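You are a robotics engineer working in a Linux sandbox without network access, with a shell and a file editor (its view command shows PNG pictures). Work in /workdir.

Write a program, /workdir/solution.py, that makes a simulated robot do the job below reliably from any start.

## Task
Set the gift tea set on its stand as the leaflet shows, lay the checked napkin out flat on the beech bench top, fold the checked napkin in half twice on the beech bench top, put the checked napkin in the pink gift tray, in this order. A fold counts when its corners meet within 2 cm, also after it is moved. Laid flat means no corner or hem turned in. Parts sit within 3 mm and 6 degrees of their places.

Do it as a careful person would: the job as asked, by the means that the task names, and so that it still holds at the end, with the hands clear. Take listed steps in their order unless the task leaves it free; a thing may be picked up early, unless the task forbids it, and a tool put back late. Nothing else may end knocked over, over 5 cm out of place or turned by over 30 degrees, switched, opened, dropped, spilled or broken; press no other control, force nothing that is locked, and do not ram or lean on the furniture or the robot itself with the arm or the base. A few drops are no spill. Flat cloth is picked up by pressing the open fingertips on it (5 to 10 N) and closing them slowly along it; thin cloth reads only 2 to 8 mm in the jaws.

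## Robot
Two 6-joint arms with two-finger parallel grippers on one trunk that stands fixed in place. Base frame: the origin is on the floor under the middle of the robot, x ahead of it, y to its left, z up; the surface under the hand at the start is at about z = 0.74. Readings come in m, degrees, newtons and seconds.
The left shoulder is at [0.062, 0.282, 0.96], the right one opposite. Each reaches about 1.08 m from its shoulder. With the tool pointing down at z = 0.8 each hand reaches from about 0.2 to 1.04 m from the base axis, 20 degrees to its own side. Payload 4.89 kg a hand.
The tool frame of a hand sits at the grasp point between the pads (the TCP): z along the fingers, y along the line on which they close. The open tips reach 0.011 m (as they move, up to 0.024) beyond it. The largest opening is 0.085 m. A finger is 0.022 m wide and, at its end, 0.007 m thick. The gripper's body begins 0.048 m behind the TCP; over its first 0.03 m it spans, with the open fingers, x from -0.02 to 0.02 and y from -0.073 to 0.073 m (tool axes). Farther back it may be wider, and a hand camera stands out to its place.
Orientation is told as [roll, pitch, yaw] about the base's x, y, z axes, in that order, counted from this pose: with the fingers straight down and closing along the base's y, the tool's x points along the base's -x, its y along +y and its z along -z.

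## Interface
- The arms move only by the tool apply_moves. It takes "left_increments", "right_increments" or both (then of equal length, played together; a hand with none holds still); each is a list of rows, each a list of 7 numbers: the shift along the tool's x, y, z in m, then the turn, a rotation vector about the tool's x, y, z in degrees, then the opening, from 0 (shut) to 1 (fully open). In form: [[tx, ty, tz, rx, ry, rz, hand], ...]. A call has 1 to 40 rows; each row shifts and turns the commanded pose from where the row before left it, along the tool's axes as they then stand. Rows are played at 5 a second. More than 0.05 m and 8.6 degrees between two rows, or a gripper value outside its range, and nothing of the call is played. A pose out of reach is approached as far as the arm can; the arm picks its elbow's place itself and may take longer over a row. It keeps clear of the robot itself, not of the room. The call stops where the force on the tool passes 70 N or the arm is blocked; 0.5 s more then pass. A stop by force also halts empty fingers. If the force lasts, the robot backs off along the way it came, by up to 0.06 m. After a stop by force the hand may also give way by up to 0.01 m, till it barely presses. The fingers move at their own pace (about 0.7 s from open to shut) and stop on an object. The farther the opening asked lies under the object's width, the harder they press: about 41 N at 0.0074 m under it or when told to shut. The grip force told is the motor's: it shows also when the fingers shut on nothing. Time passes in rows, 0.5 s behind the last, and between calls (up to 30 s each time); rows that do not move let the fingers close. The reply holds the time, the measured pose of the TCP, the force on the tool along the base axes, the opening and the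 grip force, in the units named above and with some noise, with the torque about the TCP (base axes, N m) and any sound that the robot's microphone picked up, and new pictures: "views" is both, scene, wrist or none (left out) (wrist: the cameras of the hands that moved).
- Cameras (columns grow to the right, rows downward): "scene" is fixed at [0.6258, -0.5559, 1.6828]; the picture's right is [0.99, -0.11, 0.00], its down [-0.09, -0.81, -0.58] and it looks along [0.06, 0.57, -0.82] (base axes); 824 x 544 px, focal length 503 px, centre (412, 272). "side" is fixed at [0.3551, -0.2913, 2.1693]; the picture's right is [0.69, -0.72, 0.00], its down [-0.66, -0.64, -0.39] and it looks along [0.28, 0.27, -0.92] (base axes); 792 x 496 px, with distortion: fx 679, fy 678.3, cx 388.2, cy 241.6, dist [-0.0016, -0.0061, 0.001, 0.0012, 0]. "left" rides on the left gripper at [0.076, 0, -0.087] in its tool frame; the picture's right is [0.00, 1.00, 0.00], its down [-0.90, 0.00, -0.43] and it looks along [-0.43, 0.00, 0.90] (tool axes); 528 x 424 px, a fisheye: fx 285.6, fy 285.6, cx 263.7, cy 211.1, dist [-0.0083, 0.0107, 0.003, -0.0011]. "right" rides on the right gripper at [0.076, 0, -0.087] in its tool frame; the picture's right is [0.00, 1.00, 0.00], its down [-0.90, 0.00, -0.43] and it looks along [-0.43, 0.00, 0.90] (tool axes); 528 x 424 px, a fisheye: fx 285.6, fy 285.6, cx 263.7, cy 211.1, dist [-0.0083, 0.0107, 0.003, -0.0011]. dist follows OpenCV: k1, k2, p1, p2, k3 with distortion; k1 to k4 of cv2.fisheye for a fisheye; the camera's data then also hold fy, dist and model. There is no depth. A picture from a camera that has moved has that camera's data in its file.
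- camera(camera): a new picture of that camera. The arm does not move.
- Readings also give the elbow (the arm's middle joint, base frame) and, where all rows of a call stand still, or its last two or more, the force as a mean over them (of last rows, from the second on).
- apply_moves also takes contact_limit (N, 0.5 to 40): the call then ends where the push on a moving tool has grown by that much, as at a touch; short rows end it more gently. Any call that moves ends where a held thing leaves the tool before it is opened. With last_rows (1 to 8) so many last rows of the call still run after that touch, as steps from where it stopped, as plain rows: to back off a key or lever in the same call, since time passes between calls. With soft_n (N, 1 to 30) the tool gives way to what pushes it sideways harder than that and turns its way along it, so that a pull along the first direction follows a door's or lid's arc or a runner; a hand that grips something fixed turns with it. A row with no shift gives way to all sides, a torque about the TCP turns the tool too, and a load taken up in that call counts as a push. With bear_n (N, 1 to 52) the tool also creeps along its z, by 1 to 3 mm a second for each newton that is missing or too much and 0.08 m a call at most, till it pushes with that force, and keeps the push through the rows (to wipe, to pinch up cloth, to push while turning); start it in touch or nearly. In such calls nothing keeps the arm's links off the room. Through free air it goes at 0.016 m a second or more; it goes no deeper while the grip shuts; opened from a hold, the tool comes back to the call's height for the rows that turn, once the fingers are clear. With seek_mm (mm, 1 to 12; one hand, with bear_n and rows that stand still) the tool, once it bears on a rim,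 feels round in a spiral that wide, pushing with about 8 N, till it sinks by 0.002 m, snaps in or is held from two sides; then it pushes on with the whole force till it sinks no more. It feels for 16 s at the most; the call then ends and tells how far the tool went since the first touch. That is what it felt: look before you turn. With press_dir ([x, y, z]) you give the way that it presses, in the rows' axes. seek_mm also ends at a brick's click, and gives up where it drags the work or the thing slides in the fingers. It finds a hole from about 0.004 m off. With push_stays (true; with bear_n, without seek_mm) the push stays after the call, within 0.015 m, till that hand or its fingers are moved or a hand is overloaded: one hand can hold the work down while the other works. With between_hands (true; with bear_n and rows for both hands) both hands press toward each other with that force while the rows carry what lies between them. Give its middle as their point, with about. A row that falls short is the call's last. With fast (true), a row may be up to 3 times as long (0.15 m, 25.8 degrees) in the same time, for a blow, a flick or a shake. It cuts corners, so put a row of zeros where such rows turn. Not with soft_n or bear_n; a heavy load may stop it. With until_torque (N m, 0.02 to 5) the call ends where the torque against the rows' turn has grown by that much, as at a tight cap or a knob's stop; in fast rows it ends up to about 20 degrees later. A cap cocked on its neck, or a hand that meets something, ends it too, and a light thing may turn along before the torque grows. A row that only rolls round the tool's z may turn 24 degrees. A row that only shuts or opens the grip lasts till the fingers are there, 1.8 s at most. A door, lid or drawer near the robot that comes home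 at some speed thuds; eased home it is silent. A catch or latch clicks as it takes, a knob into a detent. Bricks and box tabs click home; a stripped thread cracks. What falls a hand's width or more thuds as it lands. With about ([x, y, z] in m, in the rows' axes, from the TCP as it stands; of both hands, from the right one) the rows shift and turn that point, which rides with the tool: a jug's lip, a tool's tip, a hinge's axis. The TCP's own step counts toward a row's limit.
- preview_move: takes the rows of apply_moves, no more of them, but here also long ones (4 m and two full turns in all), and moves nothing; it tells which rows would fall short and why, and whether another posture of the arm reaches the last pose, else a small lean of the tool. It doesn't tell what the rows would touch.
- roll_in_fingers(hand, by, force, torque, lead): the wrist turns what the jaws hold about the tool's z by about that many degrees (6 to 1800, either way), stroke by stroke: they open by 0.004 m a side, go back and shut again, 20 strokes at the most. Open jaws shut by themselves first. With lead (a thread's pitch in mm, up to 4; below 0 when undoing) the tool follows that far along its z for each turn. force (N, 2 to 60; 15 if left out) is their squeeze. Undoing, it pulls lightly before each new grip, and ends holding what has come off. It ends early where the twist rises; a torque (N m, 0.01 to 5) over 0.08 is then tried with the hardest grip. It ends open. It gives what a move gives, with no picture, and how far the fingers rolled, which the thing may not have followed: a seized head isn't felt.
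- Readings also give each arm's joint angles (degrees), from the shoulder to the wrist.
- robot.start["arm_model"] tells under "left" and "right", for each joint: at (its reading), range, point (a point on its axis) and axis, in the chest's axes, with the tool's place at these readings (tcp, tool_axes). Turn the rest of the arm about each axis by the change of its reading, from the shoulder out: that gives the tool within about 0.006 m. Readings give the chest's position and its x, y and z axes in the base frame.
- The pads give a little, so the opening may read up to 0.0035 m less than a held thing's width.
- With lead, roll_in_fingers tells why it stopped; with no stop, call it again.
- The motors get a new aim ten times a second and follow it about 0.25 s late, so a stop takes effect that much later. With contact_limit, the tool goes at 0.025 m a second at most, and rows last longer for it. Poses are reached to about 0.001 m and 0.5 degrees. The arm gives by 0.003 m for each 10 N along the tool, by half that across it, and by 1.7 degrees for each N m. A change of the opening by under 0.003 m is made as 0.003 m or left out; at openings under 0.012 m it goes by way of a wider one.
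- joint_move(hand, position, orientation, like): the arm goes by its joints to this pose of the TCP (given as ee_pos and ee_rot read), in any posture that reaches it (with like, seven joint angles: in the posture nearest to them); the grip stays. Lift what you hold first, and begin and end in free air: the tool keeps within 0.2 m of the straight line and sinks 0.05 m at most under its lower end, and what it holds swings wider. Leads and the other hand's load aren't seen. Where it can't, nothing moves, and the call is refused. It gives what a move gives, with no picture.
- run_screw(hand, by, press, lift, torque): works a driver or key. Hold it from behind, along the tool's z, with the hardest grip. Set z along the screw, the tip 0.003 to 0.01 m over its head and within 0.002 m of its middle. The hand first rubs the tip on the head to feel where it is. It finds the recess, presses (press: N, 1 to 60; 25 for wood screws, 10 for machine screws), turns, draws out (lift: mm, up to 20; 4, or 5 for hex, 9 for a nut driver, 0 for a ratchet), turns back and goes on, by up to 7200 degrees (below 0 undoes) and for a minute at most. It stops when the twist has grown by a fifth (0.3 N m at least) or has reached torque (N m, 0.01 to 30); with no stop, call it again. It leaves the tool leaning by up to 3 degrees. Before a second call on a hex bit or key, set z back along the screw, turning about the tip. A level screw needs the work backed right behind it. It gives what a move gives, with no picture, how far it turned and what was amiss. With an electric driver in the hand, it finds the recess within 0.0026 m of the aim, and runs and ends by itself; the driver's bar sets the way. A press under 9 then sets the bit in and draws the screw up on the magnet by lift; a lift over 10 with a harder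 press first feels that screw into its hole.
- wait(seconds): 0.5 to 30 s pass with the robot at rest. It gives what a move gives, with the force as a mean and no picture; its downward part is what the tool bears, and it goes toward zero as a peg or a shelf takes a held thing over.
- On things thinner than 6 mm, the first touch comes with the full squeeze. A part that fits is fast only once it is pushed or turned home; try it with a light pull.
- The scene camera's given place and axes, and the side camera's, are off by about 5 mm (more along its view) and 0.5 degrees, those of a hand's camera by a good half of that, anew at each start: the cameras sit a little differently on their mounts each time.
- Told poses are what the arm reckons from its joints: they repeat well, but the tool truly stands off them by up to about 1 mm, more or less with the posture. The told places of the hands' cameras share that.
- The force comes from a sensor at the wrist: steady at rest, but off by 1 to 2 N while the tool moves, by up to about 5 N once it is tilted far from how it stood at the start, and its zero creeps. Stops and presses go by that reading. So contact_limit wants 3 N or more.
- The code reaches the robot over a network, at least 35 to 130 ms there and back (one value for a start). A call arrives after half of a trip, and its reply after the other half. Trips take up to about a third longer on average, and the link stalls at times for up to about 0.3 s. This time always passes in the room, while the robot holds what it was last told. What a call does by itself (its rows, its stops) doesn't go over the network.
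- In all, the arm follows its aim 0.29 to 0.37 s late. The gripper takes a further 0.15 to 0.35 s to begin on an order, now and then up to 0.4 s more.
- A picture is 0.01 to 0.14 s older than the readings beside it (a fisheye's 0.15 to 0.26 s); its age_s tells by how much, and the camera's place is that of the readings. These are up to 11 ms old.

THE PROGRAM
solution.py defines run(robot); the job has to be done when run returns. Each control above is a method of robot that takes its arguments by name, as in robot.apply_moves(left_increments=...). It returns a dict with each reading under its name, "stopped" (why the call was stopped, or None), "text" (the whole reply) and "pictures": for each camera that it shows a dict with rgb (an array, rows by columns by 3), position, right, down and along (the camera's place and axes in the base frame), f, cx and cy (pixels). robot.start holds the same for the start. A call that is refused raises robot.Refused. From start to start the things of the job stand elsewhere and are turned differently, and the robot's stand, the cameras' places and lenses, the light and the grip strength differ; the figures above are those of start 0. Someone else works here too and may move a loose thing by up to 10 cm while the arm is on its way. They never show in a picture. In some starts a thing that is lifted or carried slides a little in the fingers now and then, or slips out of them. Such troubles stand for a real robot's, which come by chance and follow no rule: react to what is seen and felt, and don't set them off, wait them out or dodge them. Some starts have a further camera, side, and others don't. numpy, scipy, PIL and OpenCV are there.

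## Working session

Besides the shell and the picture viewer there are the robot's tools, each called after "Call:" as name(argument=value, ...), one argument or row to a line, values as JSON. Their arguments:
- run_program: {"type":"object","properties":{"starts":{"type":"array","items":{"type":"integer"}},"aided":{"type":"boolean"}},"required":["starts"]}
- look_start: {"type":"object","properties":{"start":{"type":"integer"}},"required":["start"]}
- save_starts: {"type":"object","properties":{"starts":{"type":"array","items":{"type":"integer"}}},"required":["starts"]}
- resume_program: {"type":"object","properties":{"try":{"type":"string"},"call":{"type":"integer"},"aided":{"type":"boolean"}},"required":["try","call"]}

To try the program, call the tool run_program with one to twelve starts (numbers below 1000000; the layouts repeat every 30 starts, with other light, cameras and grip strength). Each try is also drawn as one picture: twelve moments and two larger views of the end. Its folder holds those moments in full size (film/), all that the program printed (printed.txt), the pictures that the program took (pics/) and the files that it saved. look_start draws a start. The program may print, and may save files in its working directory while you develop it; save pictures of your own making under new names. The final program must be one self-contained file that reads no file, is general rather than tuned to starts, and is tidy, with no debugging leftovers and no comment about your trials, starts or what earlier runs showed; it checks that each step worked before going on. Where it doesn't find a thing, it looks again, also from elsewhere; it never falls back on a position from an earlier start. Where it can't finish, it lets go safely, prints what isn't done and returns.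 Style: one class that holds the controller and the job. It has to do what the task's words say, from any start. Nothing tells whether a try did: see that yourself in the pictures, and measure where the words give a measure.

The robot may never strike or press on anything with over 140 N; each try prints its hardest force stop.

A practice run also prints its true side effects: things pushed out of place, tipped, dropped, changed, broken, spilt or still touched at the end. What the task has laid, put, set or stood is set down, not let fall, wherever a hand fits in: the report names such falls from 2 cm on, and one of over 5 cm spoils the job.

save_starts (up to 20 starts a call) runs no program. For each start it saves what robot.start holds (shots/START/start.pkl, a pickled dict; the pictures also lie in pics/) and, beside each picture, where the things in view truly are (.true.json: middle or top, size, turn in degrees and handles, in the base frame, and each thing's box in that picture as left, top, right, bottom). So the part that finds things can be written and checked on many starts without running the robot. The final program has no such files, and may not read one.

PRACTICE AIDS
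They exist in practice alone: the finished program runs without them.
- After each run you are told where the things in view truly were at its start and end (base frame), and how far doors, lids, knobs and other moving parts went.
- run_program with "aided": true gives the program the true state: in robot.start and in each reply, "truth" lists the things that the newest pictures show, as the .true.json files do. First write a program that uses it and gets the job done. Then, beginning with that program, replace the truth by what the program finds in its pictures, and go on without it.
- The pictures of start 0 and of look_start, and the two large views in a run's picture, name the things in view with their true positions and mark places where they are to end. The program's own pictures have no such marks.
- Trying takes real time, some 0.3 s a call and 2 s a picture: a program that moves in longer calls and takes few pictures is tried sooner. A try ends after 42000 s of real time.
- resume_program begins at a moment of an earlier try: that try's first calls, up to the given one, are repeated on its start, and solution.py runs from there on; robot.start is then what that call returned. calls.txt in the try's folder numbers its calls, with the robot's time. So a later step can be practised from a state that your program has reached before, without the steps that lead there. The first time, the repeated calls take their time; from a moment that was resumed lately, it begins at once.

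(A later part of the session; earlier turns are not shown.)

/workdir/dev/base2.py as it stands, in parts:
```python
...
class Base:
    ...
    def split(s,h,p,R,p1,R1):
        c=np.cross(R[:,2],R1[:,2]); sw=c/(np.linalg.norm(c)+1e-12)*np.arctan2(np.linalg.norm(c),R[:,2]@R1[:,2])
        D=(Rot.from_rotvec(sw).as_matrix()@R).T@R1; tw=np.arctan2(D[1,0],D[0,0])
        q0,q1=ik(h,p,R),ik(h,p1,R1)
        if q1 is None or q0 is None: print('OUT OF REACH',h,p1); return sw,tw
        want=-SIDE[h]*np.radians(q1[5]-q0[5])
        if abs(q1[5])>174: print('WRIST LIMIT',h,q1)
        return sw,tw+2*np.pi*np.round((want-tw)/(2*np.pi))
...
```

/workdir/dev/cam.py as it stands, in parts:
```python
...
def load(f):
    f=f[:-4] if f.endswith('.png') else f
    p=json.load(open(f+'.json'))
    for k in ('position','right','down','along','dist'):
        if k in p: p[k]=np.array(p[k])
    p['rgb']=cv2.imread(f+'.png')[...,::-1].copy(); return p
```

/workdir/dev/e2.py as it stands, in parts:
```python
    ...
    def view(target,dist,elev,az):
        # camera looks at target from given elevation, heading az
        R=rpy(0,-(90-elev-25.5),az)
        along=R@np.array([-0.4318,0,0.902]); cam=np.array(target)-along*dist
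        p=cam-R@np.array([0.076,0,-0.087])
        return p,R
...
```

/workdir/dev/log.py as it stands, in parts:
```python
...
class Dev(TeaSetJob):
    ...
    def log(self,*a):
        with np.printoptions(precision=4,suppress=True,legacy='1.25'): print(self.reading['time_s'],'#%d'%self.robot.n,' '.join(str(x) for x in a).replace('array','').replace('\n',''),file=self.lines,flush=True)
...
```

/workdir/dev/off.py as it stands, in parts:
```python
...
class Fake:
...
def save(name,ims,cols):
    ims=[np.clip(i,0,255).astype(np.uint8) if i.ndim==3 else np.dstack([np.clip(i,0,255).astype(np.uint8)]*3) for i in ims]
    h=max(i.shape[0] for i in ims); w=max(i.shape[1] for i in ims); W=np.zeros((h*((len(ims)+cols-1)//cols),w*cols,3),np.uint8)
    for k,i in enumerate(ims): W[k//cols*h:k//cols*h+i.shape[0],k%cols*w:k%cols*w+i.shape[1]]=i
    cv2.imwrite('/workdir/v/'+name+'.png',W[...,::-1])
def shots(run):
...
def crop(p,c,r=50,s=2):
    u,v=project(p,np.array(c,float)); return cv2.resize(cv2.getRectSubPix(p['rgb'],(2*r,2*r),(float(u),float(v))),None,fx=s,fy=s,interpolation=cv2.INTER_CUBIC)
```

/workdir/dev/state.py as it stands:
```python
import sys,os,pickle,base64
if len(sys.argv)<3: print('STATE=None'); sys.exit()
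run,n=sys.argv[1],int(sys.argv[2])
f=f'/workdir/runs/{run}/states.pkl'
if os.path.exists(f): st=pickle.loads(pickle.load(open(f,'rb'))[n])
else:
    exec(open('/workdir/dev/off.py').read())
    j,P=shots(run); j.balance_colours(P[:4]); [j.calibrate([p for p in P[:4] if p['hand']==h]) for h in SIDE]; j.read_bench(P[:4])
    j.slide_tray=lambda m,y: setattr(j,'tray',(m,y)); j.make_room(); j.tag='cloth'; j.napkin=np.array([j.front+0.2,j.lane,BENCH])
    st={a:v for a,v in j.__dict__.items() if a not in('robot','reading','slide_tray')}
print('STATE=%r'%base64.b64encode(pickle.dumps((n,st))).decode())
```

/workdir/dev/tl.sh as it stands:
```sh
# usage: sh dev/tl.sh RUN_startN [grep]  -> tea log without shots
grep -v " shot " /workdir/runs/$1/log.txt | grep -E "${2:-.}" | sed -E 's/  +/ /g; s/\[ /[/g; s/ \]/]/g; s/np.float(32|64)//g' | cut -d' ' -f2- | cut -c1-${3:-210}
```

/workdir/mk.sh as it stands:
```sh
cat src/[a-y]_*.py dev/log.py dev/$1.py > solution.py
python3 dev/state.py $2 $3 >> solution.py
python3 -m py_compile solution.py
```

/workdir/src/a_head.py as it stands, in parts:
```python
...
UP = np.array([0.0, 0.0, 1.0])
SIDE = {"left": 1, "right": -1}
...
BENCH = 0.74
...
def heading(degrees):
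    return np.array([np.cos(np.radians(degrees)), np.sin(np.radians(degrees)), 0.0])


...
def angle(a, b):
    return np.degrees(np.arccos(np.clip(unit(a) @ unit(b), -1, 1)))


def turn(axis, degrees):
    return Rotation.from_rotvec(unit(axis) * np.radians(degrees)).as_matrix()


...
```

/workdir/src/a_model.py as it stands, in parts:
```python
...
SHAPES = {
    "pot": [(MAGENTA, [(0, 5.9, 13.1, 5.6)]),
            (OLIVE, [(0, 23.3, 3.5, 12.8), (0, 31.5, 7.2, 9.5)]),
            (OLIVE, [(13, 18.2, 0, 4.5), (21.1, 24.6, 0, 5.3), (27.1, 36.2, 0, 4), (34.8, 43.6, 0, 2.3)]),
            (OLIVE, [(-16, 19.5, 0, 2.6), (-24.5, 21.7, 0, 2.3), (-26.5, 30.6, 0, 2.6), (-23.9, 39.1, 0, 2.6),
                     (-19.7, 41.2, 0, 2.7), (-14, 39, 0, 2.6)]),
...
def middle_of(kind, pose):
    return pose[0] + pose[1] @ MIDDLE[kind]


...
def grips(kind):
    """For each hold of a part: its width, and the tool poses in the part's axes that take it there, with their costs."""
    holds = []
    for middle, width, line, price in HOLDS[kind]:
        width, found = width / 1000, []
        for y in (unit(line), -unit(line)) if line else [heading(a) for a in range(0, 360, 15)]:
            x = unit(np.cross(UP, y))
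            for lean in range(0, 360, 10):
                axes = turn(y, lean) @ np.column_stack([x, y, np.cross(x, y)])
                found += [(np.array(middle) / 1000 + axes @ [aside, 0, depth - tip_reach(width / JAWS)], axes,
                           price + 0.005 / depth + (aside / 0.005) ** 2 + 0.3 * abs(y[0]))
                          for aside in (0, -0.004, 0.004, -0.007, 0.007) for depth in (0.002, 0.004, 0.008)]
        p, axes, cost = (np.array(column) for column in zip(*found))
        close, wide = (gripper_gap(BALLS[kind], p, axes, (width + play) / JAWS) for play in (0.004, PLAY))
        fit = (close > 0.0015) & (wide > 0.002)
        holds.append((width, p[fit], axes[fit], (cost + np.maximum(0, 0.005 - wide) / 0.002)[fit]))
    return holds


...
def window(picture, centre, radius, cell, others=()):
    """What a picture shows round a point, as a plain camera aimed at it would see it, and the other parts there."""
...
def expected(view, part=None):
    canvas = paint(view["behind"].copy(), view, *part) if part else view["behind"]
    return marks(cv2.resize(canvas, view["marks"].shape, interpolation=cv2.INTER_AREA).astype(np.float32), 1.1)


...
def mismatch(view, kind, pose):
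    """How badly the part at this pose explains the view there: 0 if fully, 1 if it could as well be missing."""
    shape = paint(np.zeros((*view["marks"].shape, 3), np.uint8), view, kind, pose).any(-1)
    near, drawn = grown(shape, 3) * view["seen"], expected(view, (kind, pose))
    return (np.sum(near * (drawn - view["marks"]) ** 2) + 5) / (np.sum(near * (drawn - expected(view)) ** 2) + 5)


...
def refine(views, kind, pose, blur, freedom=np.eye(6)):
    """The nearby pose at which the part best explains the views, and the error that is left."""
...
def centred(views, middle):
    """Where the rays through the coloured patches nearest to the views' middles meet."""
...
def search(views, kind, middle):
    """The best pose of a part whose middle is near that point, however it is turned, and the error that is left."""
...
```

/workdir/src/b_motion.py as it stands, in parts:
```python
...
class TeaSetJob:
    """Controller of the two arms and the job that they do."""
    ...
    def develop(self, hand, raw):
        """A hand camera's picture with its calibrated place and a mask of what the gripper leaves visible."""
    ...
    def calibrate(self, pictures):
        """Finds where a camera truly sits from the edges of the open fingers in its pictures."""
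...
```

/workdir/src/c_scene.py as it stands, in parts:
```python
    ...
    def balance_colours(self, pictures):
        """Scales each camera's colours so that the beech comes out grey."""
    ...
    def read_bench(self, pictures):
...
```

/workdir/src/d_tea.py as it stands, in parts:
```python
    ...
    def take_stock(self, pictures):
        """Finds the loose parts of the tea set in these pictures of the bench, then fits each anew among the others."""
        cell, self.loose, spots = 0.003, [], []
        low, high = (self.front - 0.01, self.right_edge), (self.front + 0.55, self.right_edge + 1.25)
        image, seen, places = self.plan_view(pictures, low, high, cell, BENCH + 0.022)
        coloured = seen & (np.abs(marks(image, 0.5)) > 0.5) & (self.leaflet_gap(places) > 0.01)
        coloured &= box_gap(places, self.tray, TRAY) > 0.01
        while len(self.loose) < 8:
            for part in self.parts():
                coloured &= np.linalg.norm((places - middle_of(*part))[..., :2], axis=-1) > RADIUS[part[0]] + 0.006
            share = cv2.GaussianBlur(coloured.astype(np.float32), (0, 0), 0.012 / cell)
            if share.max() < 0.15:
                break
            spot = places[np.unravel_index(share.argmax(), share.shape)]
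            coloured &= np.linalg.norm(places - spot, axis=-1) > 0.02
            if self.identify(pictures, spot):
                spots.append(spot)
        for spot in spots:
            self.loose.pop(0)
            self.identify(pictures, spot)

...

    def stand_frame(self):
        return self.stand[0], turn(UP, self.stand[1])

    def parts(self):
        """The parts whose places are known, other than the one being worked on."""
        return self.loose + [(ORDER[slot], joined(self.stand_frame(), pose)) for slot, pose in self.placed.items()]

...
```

```bash
cd /workdir && sh dev/tl.sh 043_start16 'examine cup|glimpse|feel|gripped| plan' 175 | sed -n '26,66p' | cut -c1-175; sh dev/tl.sh 043_start12 'examine|stock|TROUBLE' 170 | head -9;  sh dev/tl.sh 043_start13 'examine|stock|TROUBLE' 170 | grep -B1 -A1 TROU
```

```text
#103 feel True -0.2 [-0.9 1. 0.6]
#112 examine cup [0.09, 0.11, 0.12] at [364.1 394. 762.2] tilt 1.3 yaw -88.2 ERR [0.1 0. 1.2] true tilt 0 yaw -88
#118 examine cup [0.08, 0.07, 0.06] at [485.9 228.8 755.9] tilt 41.7 yaw 150.9 ERR [-0.1 0.8 -0.1] true tilt 42 yaw 150
#118 plan cup 1.7 play 0.012 width 0.022 direct True tilts 27 20 rest 0 grip [-0.0054 0. 0.036] [-0. -1. 0.] end [0.3661 0.348 0.75]
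#120 glimpse False 0.04 [0.5204 -0.2976 0.2989] [0. 0. 0.] at [485.5 228.8 755.9] tilt 41.7 yaw 150.9 ERR [-0.5 0.8 -0.1] true tilt 42 yaw 150
#122 feel False -0.1 [-0.7 1.1 -0.3]
#123 gripped 0.0204 17.0 [-0.6 1.1 -0.1]
#126 glimpse True 0.05 [0.0561 -0.5159 0.0437] [-0.6062 1.4022 1.3404] at [366.4 346. 780.7] tilt 1.6 yaw -89.8 ERR [0.4 -1. -0.3] true tilt 1 yaw -89
#129 feel True -0.0 [-0.6 0. 1.]
#138 examine cup [0.07, 0.1, 0.1] at [366.3 346.6 761.8] tilt 0.8 yaw -87.0 ERR [-0.7 -0.4 0.8] true tilt 0 yaw -88
#144 examine cup [0.11, 0.08, 0.07] at [584.1 337.9 764.8] tilt 0.1 yaw -24.0 ERR [0.1 -0.1 0.8] true tilt 0 yaw -24
#144 plan cup 0.7 play 0.012 width 0.022 direct True tilts 0 0 rest 0 grip [0. 0. 0.0369] [0.2588 0.9659 0.] end [0.3675 0.3003 0.75]
#146 glimpse False 0.06 [0.2859 -0.0418 0.1581] [0. 0. 0.] at [583.8 338.1 764.5] tilt 0.0 yaw -24.0 ERR [-0.2 0.1 0.5] true tilt 0 yaw -24
#148 feel False 0.2 [-0.1 1.4 0.7]
#149 gripped 0.0199 17.0 [-0.1 1.5 0.7]
#152 glimpse True 0.06 [0.3805 -0.0996 0.2774] [1.6032 0.4561 2.1328] at [367.4 298.8 778.8] tilt 1.6 yaw -90.6 ERR [-0.6 -0.2 -0.2] true tilt 0 yaw -89
#155 feel True -0.1 [-1. 0.9 0.6]
#164 examine cup [0.11, 0.1, 0.06] at [367.9 298.3 761.9] tilt 0.7 yaw -77.4 ERR [-0.1 0.3 0.9] true tilt 0 yaw -78
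#164 plan cup 0.7 play 0.012 width 0.022 direct True tilts 0 0 rest 0 grip [0. 0. 0.0369] [0.2588 0.9659 0.] end [0.3675 0.3 0.75]
#166 glimpse False 0.09 [0.3325 -0.2067 0.1849] [0. 0. 0.] at [367.8 298.6 761.6] tilt 0.0 yaw -77.4 ERR [-0.2 0.6 0.6] true tilt 0 yaw -78
#168 feel False 0.7 [-0.1 0.6 0.2]
#169 gripped 0.0199 16.8 [-0.4 0.5 0.2]
#172 glimpse True 0.06 [0.2612 0.4302 0.1917] [1.7183 0.1662 2.3489] at [367.2 297.9 778.5] tilt 1.6 yaw -91.2 ERR [-0.8 -0.1 -0.5] true tilt 0 yaw -89
#175 feel True 0.1 [-0.4 1. 0.6]
#184 examine cup [0.12, 0.11, 0.09] at [367.3 298.4 762.] tilt 1.2 yaw -81.4 ERR [0.3 0.4 1.] true tilt 0 yaw -82
#184 plan cup 0.7 play 0.012 width 0.022 direct True tilts 0 0 rest 0 grip [0. 0. 0.0369] [0.2588 0.9659 0.] end [0.3676 0.3001 0.75]
#186 glimpse False 0.1 [0.1259 -0.2003 0.0691] [0. 0. 0.] at [367.4 298.5 761.8] tilt 0.0 yaw -81.4 ERR [0.4 0.5 0.8] true tilt 0 yaw -82
#188 feel False 0.5 [-0.1 1.1 0.7]
#189 gripped 0.0199 17.5 [-0.4 1.2 0.8]
#192 glimpse True 0.06 [0.246 -0.0202 0.1776] [1.5208 0.4198 1.9276] at [367.3 298. 778.8] tilt 1.4 yaw -90.5 ERR [-0.7 0. -0.2] true tilt 0 yaw -89
#195 feel True 0.0 [-0.2 1.7 0.]
#204 examine cup [0.12, 0.08, 0.07] at [367.8 298.3 761.7] tilt 0.8 yaw -78.8 ERR [-0.2 -0.7 0.7] true tilt 0 yaw -79
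#204 plan cup 0.7 play 0.012 width 0.022 direct True tilts 0 0 rest 0 grip [0. 0. 0.0369] [0.2588 0.9659 0.] end [0.3675 0.2999 0.75]
#206 glimpse False 0.1 [0.432 -0.1955 0.2385] [0. 0. 0.] at [367.8 298.7 761.5] tilt 0.0 yaw -78.8 ERR [-0.2 -0.3 0.5] true tilt 0 yaw -79
#208 feel False 0.3 [-0.1 1. 0.4]
#209 gripped 0.0199 18.1 [-0.2 1.3 0.2]
#212 glimpse True 0.06 [0.4101 0.7915 0.3032] [0.9909 0.2287 0.9474] at [367.8 299.3 778.9] tilt 0.7 yaw -89.6 ERR [-0.2 0.3 -0.1] true tilt 0 yaw -89
#215 feel True -0.4 [-0.1 1.1 -0.1]
#224 examine cup [0.09, 0.08, 0.07] at [367.6 297.6 762.1] tilt 0.5 yaw -80.8 ERR [-0.4 -0.4 1.1] true tilt 0 yaw -81
#224 plan cup 0.7 play 0.012 width 0.022 direct True tilts 0 0 rest 0 grip [0. 0. 0.0369] [0.2588 0.9659 0.] end [0.3676 0.3 0.75]
#226 glimpse False 0.08 [0.0076 -0.14 0.0044] [0. 0. 0.] at [367.5 297.6 761.7] tilt 0.0 yaw -80.8 ERR [-0.5 -0.4 0.7] true tilt 0 yaw -81
#6 stock cup at [691.7 165.4 763.5] tilt 2.2 yaw 12.1 ERR [-0.3 -0.6 -0.5] true tilt 0 yaw 8
#6 stock cup at [726.2 273. 764.5] tilt 1.8 yaw -114.6 ERR [-1.8 -1. 0.5] true tilt 0 yaw -120
#6 stock cup at [756.9 134.7 763.5] tilt 4.1 yaw 134.8 ERR [-1.1 -0.3 -0.5] true tilt 0 yaw 138
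#6 stock cup at [746.7 348.5 765.8] tilt 68.0 yaw 102.7 ERR [18.7 74.5 1.8] true tilt 0 yaw -120
#6 stock cup at [801. 239.4 757.4] tilt 42.4 yaw -69.7 ERR [-2. -1.6 0.4] true tilt 44 yaw -79
#6 stock lid at [750.2 192.4 759.2] tilt 1.5 yaw 46.7 ERR [-1.8 -0.6 0.2] true tilt 0 yaw -90
#19 examine pot [0.98, 0.97, 1.01] at [652.1 131.2 822.3] tilt 121.4 yaw 163.1 ERR [-100.9 -219.8 45.3] true tilt 0 yaw 124
#19 TROUBLE the pot is not where it was
#40 examine pot [0.09, 0.11, 0.1] at [752.6 351.2 776.5] tilt 0.4 yaw 123.5 ERR [-0.4 0.2 -0.5] true tilt 0 yaw 124
#45 examine lid [0.93, 1.04, 0.94] at [712.6 165.7 788.6] tilt 59.5 yaw -61.8 ERR [-41.4 -62.3 29.6] true tilt 0 yaw -94
#45 TROUBLE the lid is not where it was
#66 examine lid [0.03, 0.03, 0.05] at [753.5 228.2 758.7] tilt 1.4 yaw 12.0 ERR [-0.5 0.2 -0.3] true tilt 0 yaw -94
--
#138 examine cup [1.0, 1.0, 1.0] at [747.9 324.1 679.] tilt 72.0 yaw -149.9 ERR [26.9 -71.9 -85.] true tilt 0 yaw 40
#138 TROUBLE the cup is not where it was
#159 examine cup [0.06, 0.06, 0.05] at [692.8 257.6 763.6] tilt 1.1 yaw 23.2 ERR [0.8 0.6 -0.4] true tilt 0 yaw 24
```

```bash
cd /workdir && cat > dev/t_twist.py <<'E'
import re,glob,sys,numpy as np
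R={}
for f in sorted(sum((glob.glob('runs/%s_*/log.txt'%r) for r in sys.argv[1:]),[])):
    L=open(f).read().replace('np.float64','').split('\n'); cur=None
    for l in L:
        if ' plan cup' in l and 'direct True' in l:
            g=re.findall(r'\[(.*?)\]',l); y=np.array(g[1].split(),float); cur=dict(a=round((np.degrees(np.arctan2(y[1],y[0]))%180-90)/15)*15,t=int(re.search(r'tilts \d+ (\d+)',l)[1]))
        elif 'TROUBLE' in l or ' plan ' in l: cur=None
        elif cur and 'gripped' in l: cur['w']=float(l.split()[3])
        elif cur and 'glimpse True' in l and 'true tilt' in l: cur['h']=float(l.split()[-1])
        elif cur and 'feel' in l: cur['f']=float(l.split()[4])
        elif cur and 'examine cup' in l and 'h' in cur:
            R.setdefault((cur['a'],cur['t']>5),[]).append('%d'%((float(l.split()[-1])-cur['h']+180)%360-180)); cur=None
for k in sorted(R): print(k,' '.join(R[k]))
E
python3 dev/t_twist.py 042 043
```

```text
(-45, True) 0
(-30, True) 8 -5 4 -2
(-15, False) 1 3 3 -1 0 3 3 11 7 10 8 6 4 3 0 2 2 2
(0, False) 1 -1 1 1 2 2 1 1 0 0 0 -1 1 0 -1 1 2 0 1 -2 1 0 1 0 1 0 0 1 0 0 0 -1 3 2 1 2 -7 -1 -2 1 0 2 1 1 2 1 0 -1 0 0 -1 -1 7
(0, True) -2 1
(15, False) -2 -2 -1 -2 -5 -3 -2 -1 -4 -3 -3 -5 -4 -3 -1
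(15, True) -1 -9 -2 1 -5
(30, True) 1 1 -2 6 7 -5 1 12 -5
```

```bash
cd /workdir && sed -i 's/price + 0.005 \/ depth + (aside \/ 0.005) \*\* 2 + 0.3 \* abs(y\[0\]))/price + 0.005 \/ depth + (aside \/ 0.005) ** 2 + 3 * abs(y[0]) * (kind != "lid"))/' src/a_model.py && grep -n "abs(y\[0\])" src/a_model.py; sh dev/tl.sh 043_start13 'stock' 170; cat > dev/t_stock2.py <<'E'
exec(open('dev/off.py').read())
np.set_printoptions(precision=3,suppress=True,linewidth=200,legacy='1.25')
NAME={'pot':'gift teapot','lid':'coiled teapot lid','cup':'gift teacup'}
def first(run):
    S=pickle.load(open(f'/workdir/runs/{run}/shots.pkl','rb'))[:4]; j=TeaSetJob(Fake(S[0]['reading'])); P=[]
    for s in S:
        j.reading=s['reading']; p=j.develop(s['hand'],{**s['raw'],'rgb':cv2.imdecode(s['raw']['rgb'],1)}); p['truth']=s['truth']; P.append(p)
    j.balance_colours(P); [j.calibrate([p for p in P if p['hand']==h]) for h in SIDE]; j.read_bench(P)
    return j,P
if __name__=='__main__':
  ims=[]
  for run in sys.argv[1:]:
    j,P=first(run); j.take_stock(P); out=[]
    for kind,pose in j.loose:
        c=middle_of(kind,pose); T=[t for p in P for t in p['truth'].get(NAME[kind],[])]; t=min(T,key=lambda t:np.linalg.norm(t['centre']-c))
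        out.append('%s %.0fmm %.0f/%d'%(kind,1000*np.linalg.norm(t['centre']-c),angle(pose[1][:,2],UP),t['tilt']))
    print(run,out,flush=True)
    ims+=[crop(p,j.board[0],90,3) for p in P if p['hand']=='left']
  save('sc',ims,2)
E
OMP_NUM_THREADS=1 python3 dev/t_stock2.py 043_start12 043_start13
```

```text
68:                           price + 0.005 / depth + (aside / 0.005) ** 2 + 3 * abs(y[0]) * (kind != "lid"))
#6 stock cup at [720.4 397.6 760.1] tilt 1.3 yaw 42.7 ERR [-0.6 1.6 -3.9] true tilt 0 yaw 40
#6 stock cup at [724.1 317.2 763.1] tilt 2.7 yaw 0.7 ERR [-0.9 -0.8 -0.9] true tilt 0 yaw 24
#6 stock cup at [735. 177.6 763.4] tilt 1.6 yaw 161.6 ERR [-3. 0.6 -0.6] true tilt 0 yaw 163
#6 stock pot at [669.2 176.9 773.7] tilt 4.8 yaw 83.9 ERR [-2.8 -2.1 -3.3] true tilt 0 yaw 79
#6 stock cup at [646.5 375.2 754.3] tilt 37.6 yaw -58.5 ERR [-1.5 0.2 -3.7] true tilt 40 yaw -58
#6 stock lid at [751. 228.5 758.4] tilt 3.2 yaw 31.2 ERR [-3. 0.5 -0.6] true tilt 0 yaw -94
#6 stock lid at [674.2 180.2 767.7] tilt 91.4 yaw -10.3 ERR [-79.8 -47.8 8.7] true tilt 0 yaw -94
043_start12 ['cup 3mm 2/0', 'cup 2mm 2/0', 'cup 3mm 4/0', 'cup 75mm 68/0', 'cup 4mm 42/44', 'lid 3mm 2/0']
043_start13 ['cup 6mm 1/0', 'cup 4mm 3/0', 'cup 2mm 2/0', 'pot 7mm 5/0', 'cup 6mm 38/40', 'lid 4mm 3/0', 'lid 95mm 91/0']
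```

View /workdir/v/sc.png

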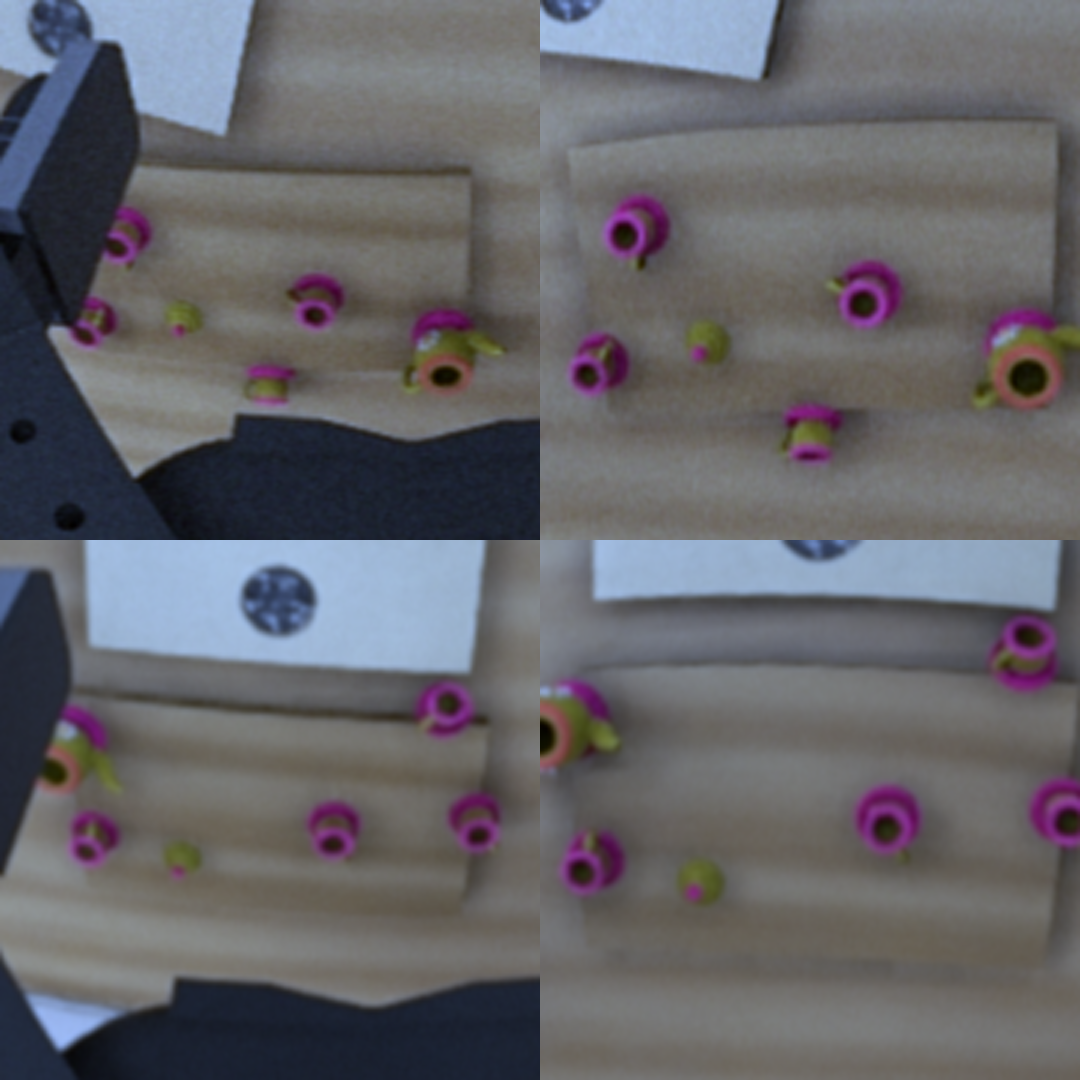

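```bash
cd /workdir && python3 - <<'E'
s=open('src/d_tea.py').read()
a=s.index("            if self.identify(pictures, spot):"); b=s.index("    def stand_frame")
s=s[:a]+'''            spots += [spot] * self.identify(pictures, spot)
        for spot in spots:
            self.identify(pictures, spot, self.loose.pop(0))

    def identify(self, pictures, spot, guess=None):
        """Adds the part that best explains the pictures at this spot to the loose ones. False if none does."""
        views = sorted((window(picture, spot, 0.054, 0.0015, self.parts()) for picture in pictures), key=lambda view: -view["span"])
        views = [view for view in views if view["seen"].mean() > 0.4][:3]
        if not views:
            return False
        middle = centred(views, spot)
        if guess:
            ray = middle - views[0]["eye"]
            middle = middle + ray * (BENCH + 0.03 - middle[2]) / ray[2]
        fits = [(kind, *search(views, kind, middle)) for kind in SHAPES]
        fits += [(guess[0], *refine(views, *guess, 1.0))] if guess else []
        kind, pose, _ = min(fits, key=lambda fit: fit[2])
        self.log("identify", kind, [round(mismatch(view, kind, pose), 2) for view in views])
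        if min(mismatch(view, kind, pose) for view in views) > 0.7:
            return False
        self.loose.append((kind, pose))
        return True

'''+s[b:]
open('src/d_tea.py','w').write(s)
E
sed -i "s/^if __name__=='__main__':/if __name__=='__main__':\n  M=[]; TeaSetJob.log=lambda s,*a: M.append(min(a[2]))/; s/    print(run,out,flush=True)/    print(run[4:],out,np.sort(M[-6:])[-2:],flush=True)/" dev/t_stock2.py
(OMP_NUM_THREADS=1 python3 dev/t_stock2.py 043_start12 043_start13 043_start1 043_start2 043_start5 043_start6 043_start9 043_start10 043_start14 043_start16 > /tmp/a.txt &  OMP_NUM_THREADS=1 python3 dev/t_stock2.py 041_start4 042_start0 042_start3 042_start7 042_start8 042_start11 042_start15 042_start19 042_start20 042_start24 042_start25 > /tmp/b.txt; wait); cat /tmp/a.txt /tmp/b.txt | tr -d "',"
```

```text
start12 [cup 3mm 2/0 cup 2mm 2/0 cup 3mm 4/0 cup 75mm 68/0 cup 3mm 42/44 lid 2mm 2/0] [0.19 0.54]
start13 [cup 6mm 1/0 cup 4mm 1/0 cup 2mm 2/0 pot 7mm 5/0 cup 6mm 38/40 lid 4mm 3/0 pot 6mm 1/0] [0.23 0.65]
start1 [cup 3mm 2/0 cup 3mm 2/0 cup 2mm 2/0 cup 4mm 41/41 pot 7mm 1/0 lid 4mm 1/0] [0.11 0.11]
start2 [cup 2mm 1/0 cup 3mm 0/0 cup 2mm 2/0 cup 1mm 49/48 lid 1mm 1/0 pot 5mm 0/0] [0.09 0.16]
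start5 [cup 3mm 2/0 cup 5mm 107/103 cup 4mm 0/0 cup 4mm 2/0 pot 6mm 0/0 lid 4mm 1/0] [0.08 0.13]
start6 [cup 4mm 1/0 cup 3mm 2/0 cup 2mm 1/0 cup 3mm 3/0 lid 1mm 3/0 pot 5mm 1/0] [0.13 0.22]
start9 [cup 1mm 4/0 cup 2mm 1/0 cup 2mm 1/0 cup 2mm 32/33 pot 4mm 1/0 lid 2mm 4/0] [0.17 0.18]
start10 [cup 4mm 2/0 cup 4mm 2/0 cup 3mm 39/40 cup 4mm 106/104 lid 3mm 4/0 pot 7mm 2/0] [0.17 0.19]
start14 [cup 4mm 42/42 cup 5mm 1/0 cup 6mm 44/40 cup 6mm 45/41 lid 4mm 2/0 pot 4mm 1/0] [0.11 0.15]
start16 [cup 3mm 2/0 cup 4mm 40/41 cup 4mm 38/40 cup 2mm 109/106 pot 4mm 1/0 lid 4mm 2/0] [0.15 0.15]
start4 [cup 2mm 1/0 cup 1mm 108/106 cup 15mm 158/106 cup 2mm 44/41 lid 3mm 129/121 pot 5mm 1/0] [0.15 0.26]
start0 [pot 8mm 94/93 cup 3mm 2/0 cup 2mm 2/0 cup 3mm 3/0 cup 4mm 45/42 lid 3mm 4/0] [0.15 0.16]
start3 [cup 2mm 2/0 cup 3mm 2/0 cup 3mm 2/0 cup 4mm 40/40 lid 4mm 55/55 pot 5mm 0/0] [0.17 0.24]
start7 [cup 2mm 4/0 cup 1mm 3/0 cup 6mm 39/39 cup 5mm 1/0 pot 2mm 171/177 lid 4mm 117/121] [0.07 0.12]
start8 [pot 4mm 95/93 cup 3mm 2/0 cup 1mm 1/0 cup 2mm 3/0 cup 3mm 107/106 lid 1mm 3/0] [0.16 0.17]
start11 [cup 5mm 0/0 cup 2mm 1/0 cup 1mm 2/0 pot 6mm 1/0 cup 3mm 50/48 lid 2mm 2/0] [0.09 0.14]
start15 [cup 3mm 1/0 cup 3mm 2/0 cup 3mm 1/0 cup 4mm 51/48 lid 4mm 58/54 pot 5mm 0/0] [0.08 0.15]
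start19 [pot 7mm 94/93 cup 5mm 2/0 cup 4mm 3/0 cup 4mm 3/0 cup 6mm 42/38 lid 4mm 3/0] [0.12 0.13]
start20 [pot 6mm 96/93 cup 5mm 2/0 cup 4mm 2/0 cup 2mm 3/0 cup 6mm 2/0 lid 4mm 2/0] [0.08 0.12]
start24 [pot 7mm 95/93 cup 3mm 4/0 cup 4mm 2/0 cup 5mm 1/0 cup 5mm 49/48 lid 4mm 2/0] [0.07 0.13]
start25 [cup 4mm 1/0 cup 2mm 1/0 cup 5mm 38/37 cup 7mm 52/50 cup 74mm 67/0 lid 3mm 2/0 pot 7mm 1/0] [0.15 0.27]
```

```bash
cd /workdir && cat > dev/t_id.py <<'E'
__name__='x'; exec(open('dev/t_stock2.py').read())
j,P=first('043_start12'); spot=np.array([0.757,0.352,0.762])
views = sorted((window(p, spot, 0.054, 0.0015, []) for p in P), key=lambda view: -view["span"]); print([v['seen'].mean() for v in views])
views = [view for view in views if view["seen"].mean() > 0.4][:3]
m=centred(views,spot); print(m)
ims=[]
for kind in SHAPES:
    pose,e=search(views,kind,m); print(kind,e,middle_of(kind,pose),angle(pose[1][:,2],UP))
    ims+=[cv2.resize(np.hstack([v['marks']*v['seen'],expected(v,(kind,pose))])*127+128,None,fx=3,fy=3) for v in views]
pose=(np.array([0.755,0.348,0.753]),turn(UP,124)); pose,e=refine(views,'pot',pose,1.0); print(e,[mismatch(v,'pot',pose) for v in views])
ims+=[cv2.resize(np.hstack([v['marks']*v['seen'],expected(v,('pot',pose))])*127+128,None,fx=3,fy=3) for v in views]
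save('sc',ims,len(views))
E
OMP_NUM_THREADS=1 python3 dev/t_id.py
```

```text
[1.0, 0.9741512345679012, 0.26099537037037035, 0.35648148148148145]
[0.756 0.347 0.76 ]
pot 83.98042297363281 [0.755 0.346 0.774] 0.3500849387127828
lid 565.76513671875 [0.746 0.358 0.768] 79.00467993262149
cup 464.61444091796875 [0.745 0.347 0.766] 68.59717569844284
83.55388641357422 [0.13312332, 0.16910732]
```

View /workdir/v/sc.png

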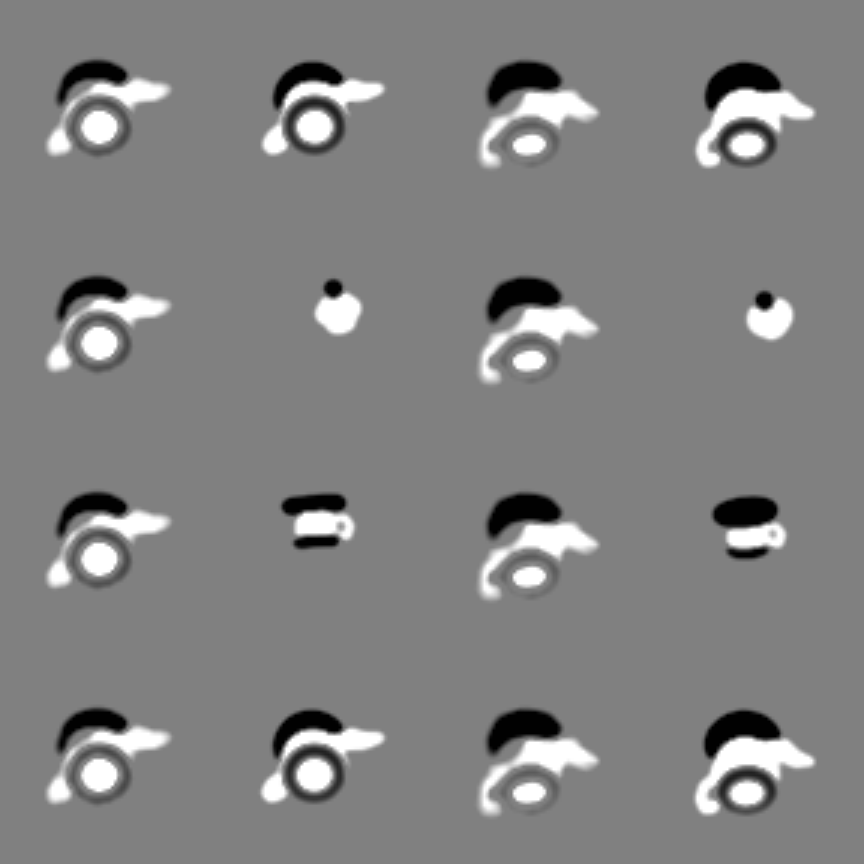

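```bash
cd /workdir && cat > dev/t_id.py <<'E'
__name__='x'; exec(open('dev/t_stock2.py').read())
TeaSetJob.log=lambda s,*a: print('     ',*a)
old=TeaSetJob.identify
def ident(s,P,spot,guess=None):
    views = sorted((window(p, spot, 0.054, 0.0015, s.parts()) for p in P), key=lambda view: -view["span"])
    print(spot,[round(v['seen'].mean(),2) for v in views],centred([view for view in views if view["seen"].mean() > 0.4][:3],spot),end=''); return old(s,P,spot,guess)
TeaSetJob.identify=ident
for r in ('043_start12','042_start25'):
    j,P=first(r); j.take_stock(P)
E
OMP_NUM_THREADS=1 python3 dev/t_id.py
```

```text
[0.689 0.166 0.762] [1.0, 0.45, 1.0, 0.46] [0.691 0.169 0.758]      identify cup [0.12, 0.22, 0.34]
[0.725 0.277 0.762] [1.0, 0.99, 0.57, 0.4] [0.728 0.274 0.759]      identify cup [0.06, 0.28, 0.34]
[0.758 0.133 0.762] [0.99, 1.0, 0.13, 0.0] [0.758 0.133 0.76 ]      identify cup [0.17, 0.28]
[0.749 0.355 0.762] [1.0, 0.98, 0.15, 0.4] [0.746 0.347 0.768]      identify cup [0.79, 0.53, 0.93]
[0.794 0.244 0.762] [0.99, 0.51, 0.98, 0.0] [0.799 0.241 0.753]      identify cup [0.16, 0.32, 0.41]
[0.746 0.196 0.762] [0.95, 0.57, 0.9, 0.03] [0.75  0.192 0.755]      identify lid [0.11, 0.21, 0.31]
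[0.689 0.166 0.762] [1.0, 0.45, 0.98, 0.46] [0.691 0.169 0.758]      identify cup [0.15, 0.25, 0.31]
[0.725 0.277 0.762] [1.0, 0.99, 0.56, 0.4] [0.728 0.274 0.759]      identify cup [0.06, 0.28, 0.34]
[0.758 0.133 0.762] [0.98, 1.0, 0.12, 0.0] [0.758 0.133 0.76 ]      identify cup [0.17, 0.28]
[0.749 0.355 0.762] [1.0, 0.98, 0.15, 0.4] [0.746 0.347 0.768]      identify cup [0.78, 0.54, 0.92]
[0.794 0.244 0.762] [0.99, 0.48, 0.94, 0.0] [0.799 0.241 0.753]      identify cup [0.19, 0.32, 0.4]
[0.746 0.196 0.762] [0.95, 0.57, 0.9, 0.03] [0.75  0.192 0.755]      identify lid [0.11, 0.21, 0.3]
[0.632 0.424 0.762] [1.0, 0.94, 0.0, 0.11] [0.632 0.425 0.758]      identify cup [0.04, 0.07]
[0.632 0.367 0.762] [1.0, 1.0, 0.0, 0.43] [0.635 0.367 0.751]      identify cup [0.08, 0.09, 0.3]
[0.587 0.481 0.762] [0.99, 0.55, 0.0, 0.0] [0.585 0.478 0.754]      identify cup [0.07, 0.16]
[0.728 0.514 0.762] [1.0, 0.3, 0.0, 0.0] [0.728 0.516 0.763]      identify cup [0.08]
[0.704 0.406 0.762] [1.0, 0.97, 0.0, 0.38] [0.721 0.413 0.739]      identify cup [0.92, 0.43]
[0.698 0.343 0.762] [0.99, 0.97, 0.08, 0.62] [0.699 0.343 0.758]      identify lid [0.17, 0.11, 0.19]
[0.743 0.409 0.762] [0.92, 0.81, 0.0, 0.28] [0.727 0.409 0.784]      identify pot [0.25, 0.47]
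[0.632 0.424 0.762] [0.97, 0.91, 0.0, 0.09] [0.632 0.425 0.758]      identify cup [0.05, 0.06]
[0.632 0.367 0.762] [1.0, 1.0, 0.0, 0.43] [0.635 0.367 0.751]      identify cup [0.08, 0.09, 0.3]
[0.587 0.481 0.762] [0.99, 0.55, 0.0, 0.0] [0.585 0.478 0.754]      identify cup [0.07, 0.16]
[0.728 0.514 0.762] [1.0, 0.3, 0.0, 0.0] [0.728 0.516 0.763]      identify cup [0.08]
[0.704 0.406 0.762] [0.84, 0.96, 0.0, 0.33] [0.696 0.402 0.773]      identify cup [0.27, 1.2]
[0.698 0.343 0.762] [0.99, 0.97, 0.08, 0.62] [0.699 0.343 0.758]      identify lid [0.17, 0.11, 0.19]
[0.743 0.409 0.762] [0.92, 0.82, 0.0, 0.28] [0.729 0.409 0.783]      identify pot [0.15, 0.21]
```

```bash
cd /workdir && python3 - <<'E'
s=open('src/d_tea.py').read()
a=s.index("        for spot in spots:\n            self.identify"); b=s.index("    def stand_frame")
s=s[:a]+'''        for spot in spots:
            self.loose.pop(0)
            self.identify(pictures, spot)

    def identify(self, pictures, spot):
        """Adds the part that best explains the pictures at this spot to the loose ones. False if none does."""
        views = sorted((window(picture, spot, 0.06, 0.0015, self.parts()) for picture in pictures), key=lambda view: -view["span"])
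        views, fits = [view for view in views if view["seen"].mean() > 0.4][:3], []
        for middle in [centred(views, spot), *(spot + 0.012 * (UP + heading(a)) for a in range(0, 360, 72))] if views else []:
            fits += [(kind, *search(views, kind, middle)) for kind in SHAPES]
            kind, pose, _ = min(fits, key=lambda fit: fit[2])
            doubt = np.mean([mismatch(view, kind, pose) for view in views[:2]])
            if doubt < 0.28:
                break
        self.log("identify", len(fits) // 3, [round(doubt, 2)])
        if not fits or doubt > 0.6:
            return False
        self.loose.append((kind, pose))
        return True

'''+s[b:]
open('src/d_tea.py','w').write(s)
E
sed -i "s/M.append(min(a\[2\]))/M.append(a[1]+a[2][0])/; s/np.sort(M\[-6:\])\[-2:\]/np.sort(M)[-3:]/; s/    j,P=first(run); j.take/    M.clear(); j,P=first(run); j.take/" dev/t_stock2.py
(OMP_NUM_THREADS=1 python3 dev/t_stock2.py 043_start12 043_start13 043_start1 043_start2 043_start5 043_start6 043_start9 043_start10 043_start14 043_start16 > /tmp/a.txt &  OMP_NUM_THREADS=1 python3 dev/t_stock2.py 041_start4 042_start0 042_start3 042_start7 042_start8 042_start11 042_start15 042_start19 042_start20 042_start24 042_start25 > /tmp/b.txt; wait); cat /tmp/a.txt /tmp/b.txt | tr -d "'," | sed -E 's/(cup|lid|pot) [0-9]mm [0-9]+\/[0-9]+/\1/g'
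```

```text
start12 [cup cup cup pot cup lid] [1.23 1.24 1.25]
start13 [cup cup cup pot cup lid] [2.17 5.09 5.09]
start1 [cup cup cup cup pot lid] [1.14 1.14 1.14]
start2 [cup cup cup cup lid pot] [1.12 1.19 1.19]
start5 [cup cup cup cup pot lid] [1.09 1.15 1.15]
start6 [cup cup cup cup lid pot] [1.21 1.26 1.26]
start9 [cup cup cup cup pot lid] [1.25 6.58 6.58]
start10 [cup cup cup cup lid pot] [1.17 1.22 1.22]
start14 [cup cup cup cup lid pot] [1.14 1.25 1.25]
start16 [cup cup cup cup pot lid] [1.18 1.23 1.23]
start4 [cup cup cup cup lid pot] [1.15 5.27 5.27]
start0 [pot cup cup cup cup lid] [1.17 1.17 1.17]
start3 [cup cup cup cup pot] [6.3  6.32 6.69]
start7 [cup cup cup cup pot lid] [1.11 1.22 4.28]
start8 [pot cup cup cup cup lid] [1.17 1.17 1.17]
start11 [cup cup cup pot cup lid] [1.14 1.16 1.16]
start15 [cup cup cup cup lid pot] [1.16 1.16 1.17]
start19 [pot cup cup cup cup lid] [1.14 1.16 1.16]
start20 [pot cup cup cup cup lid] [1.13 1.15 1.15]
start24 [pot cup cup cup cup lid] [1.09 1.13 1.13]
start25 [cup cup cup cup pot lid] [1.14 2.14 2.14]
```

```bash
cd /workdir && python3 - <<'E'
s=open('src/d_tea.py').read()
s=s.replace('''            doubt = np.mean([mismatch(view, kind, pose) for view in views[:2]])
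            if doubt < 0.28:
                break
        self.log("identify", len(fits) // 3, [round(doubt, 2)])
        if not fits or doubt > 0.6:
''','''            doubts = [mismatch(view, kind, pose) for view in views[:2]]
            if np.mean(doubts) < 0.28:
                break
        if not fits or min(doubts) > 0.7:
''')
open('src/d_tea.py','w').write(s)
E
OMP_NUM_THREADS=1 python3 dev/t_stock2.py 042_start3 | tr -d "',"; sh mk.sh m6
```

```text
start3 [cup 2mm 3/0 cup 3mm 2/0 cup 4mm 1/0 cup 4mm 40/40 lid 4mm 55/55 pot 5mm 1/0] []
```

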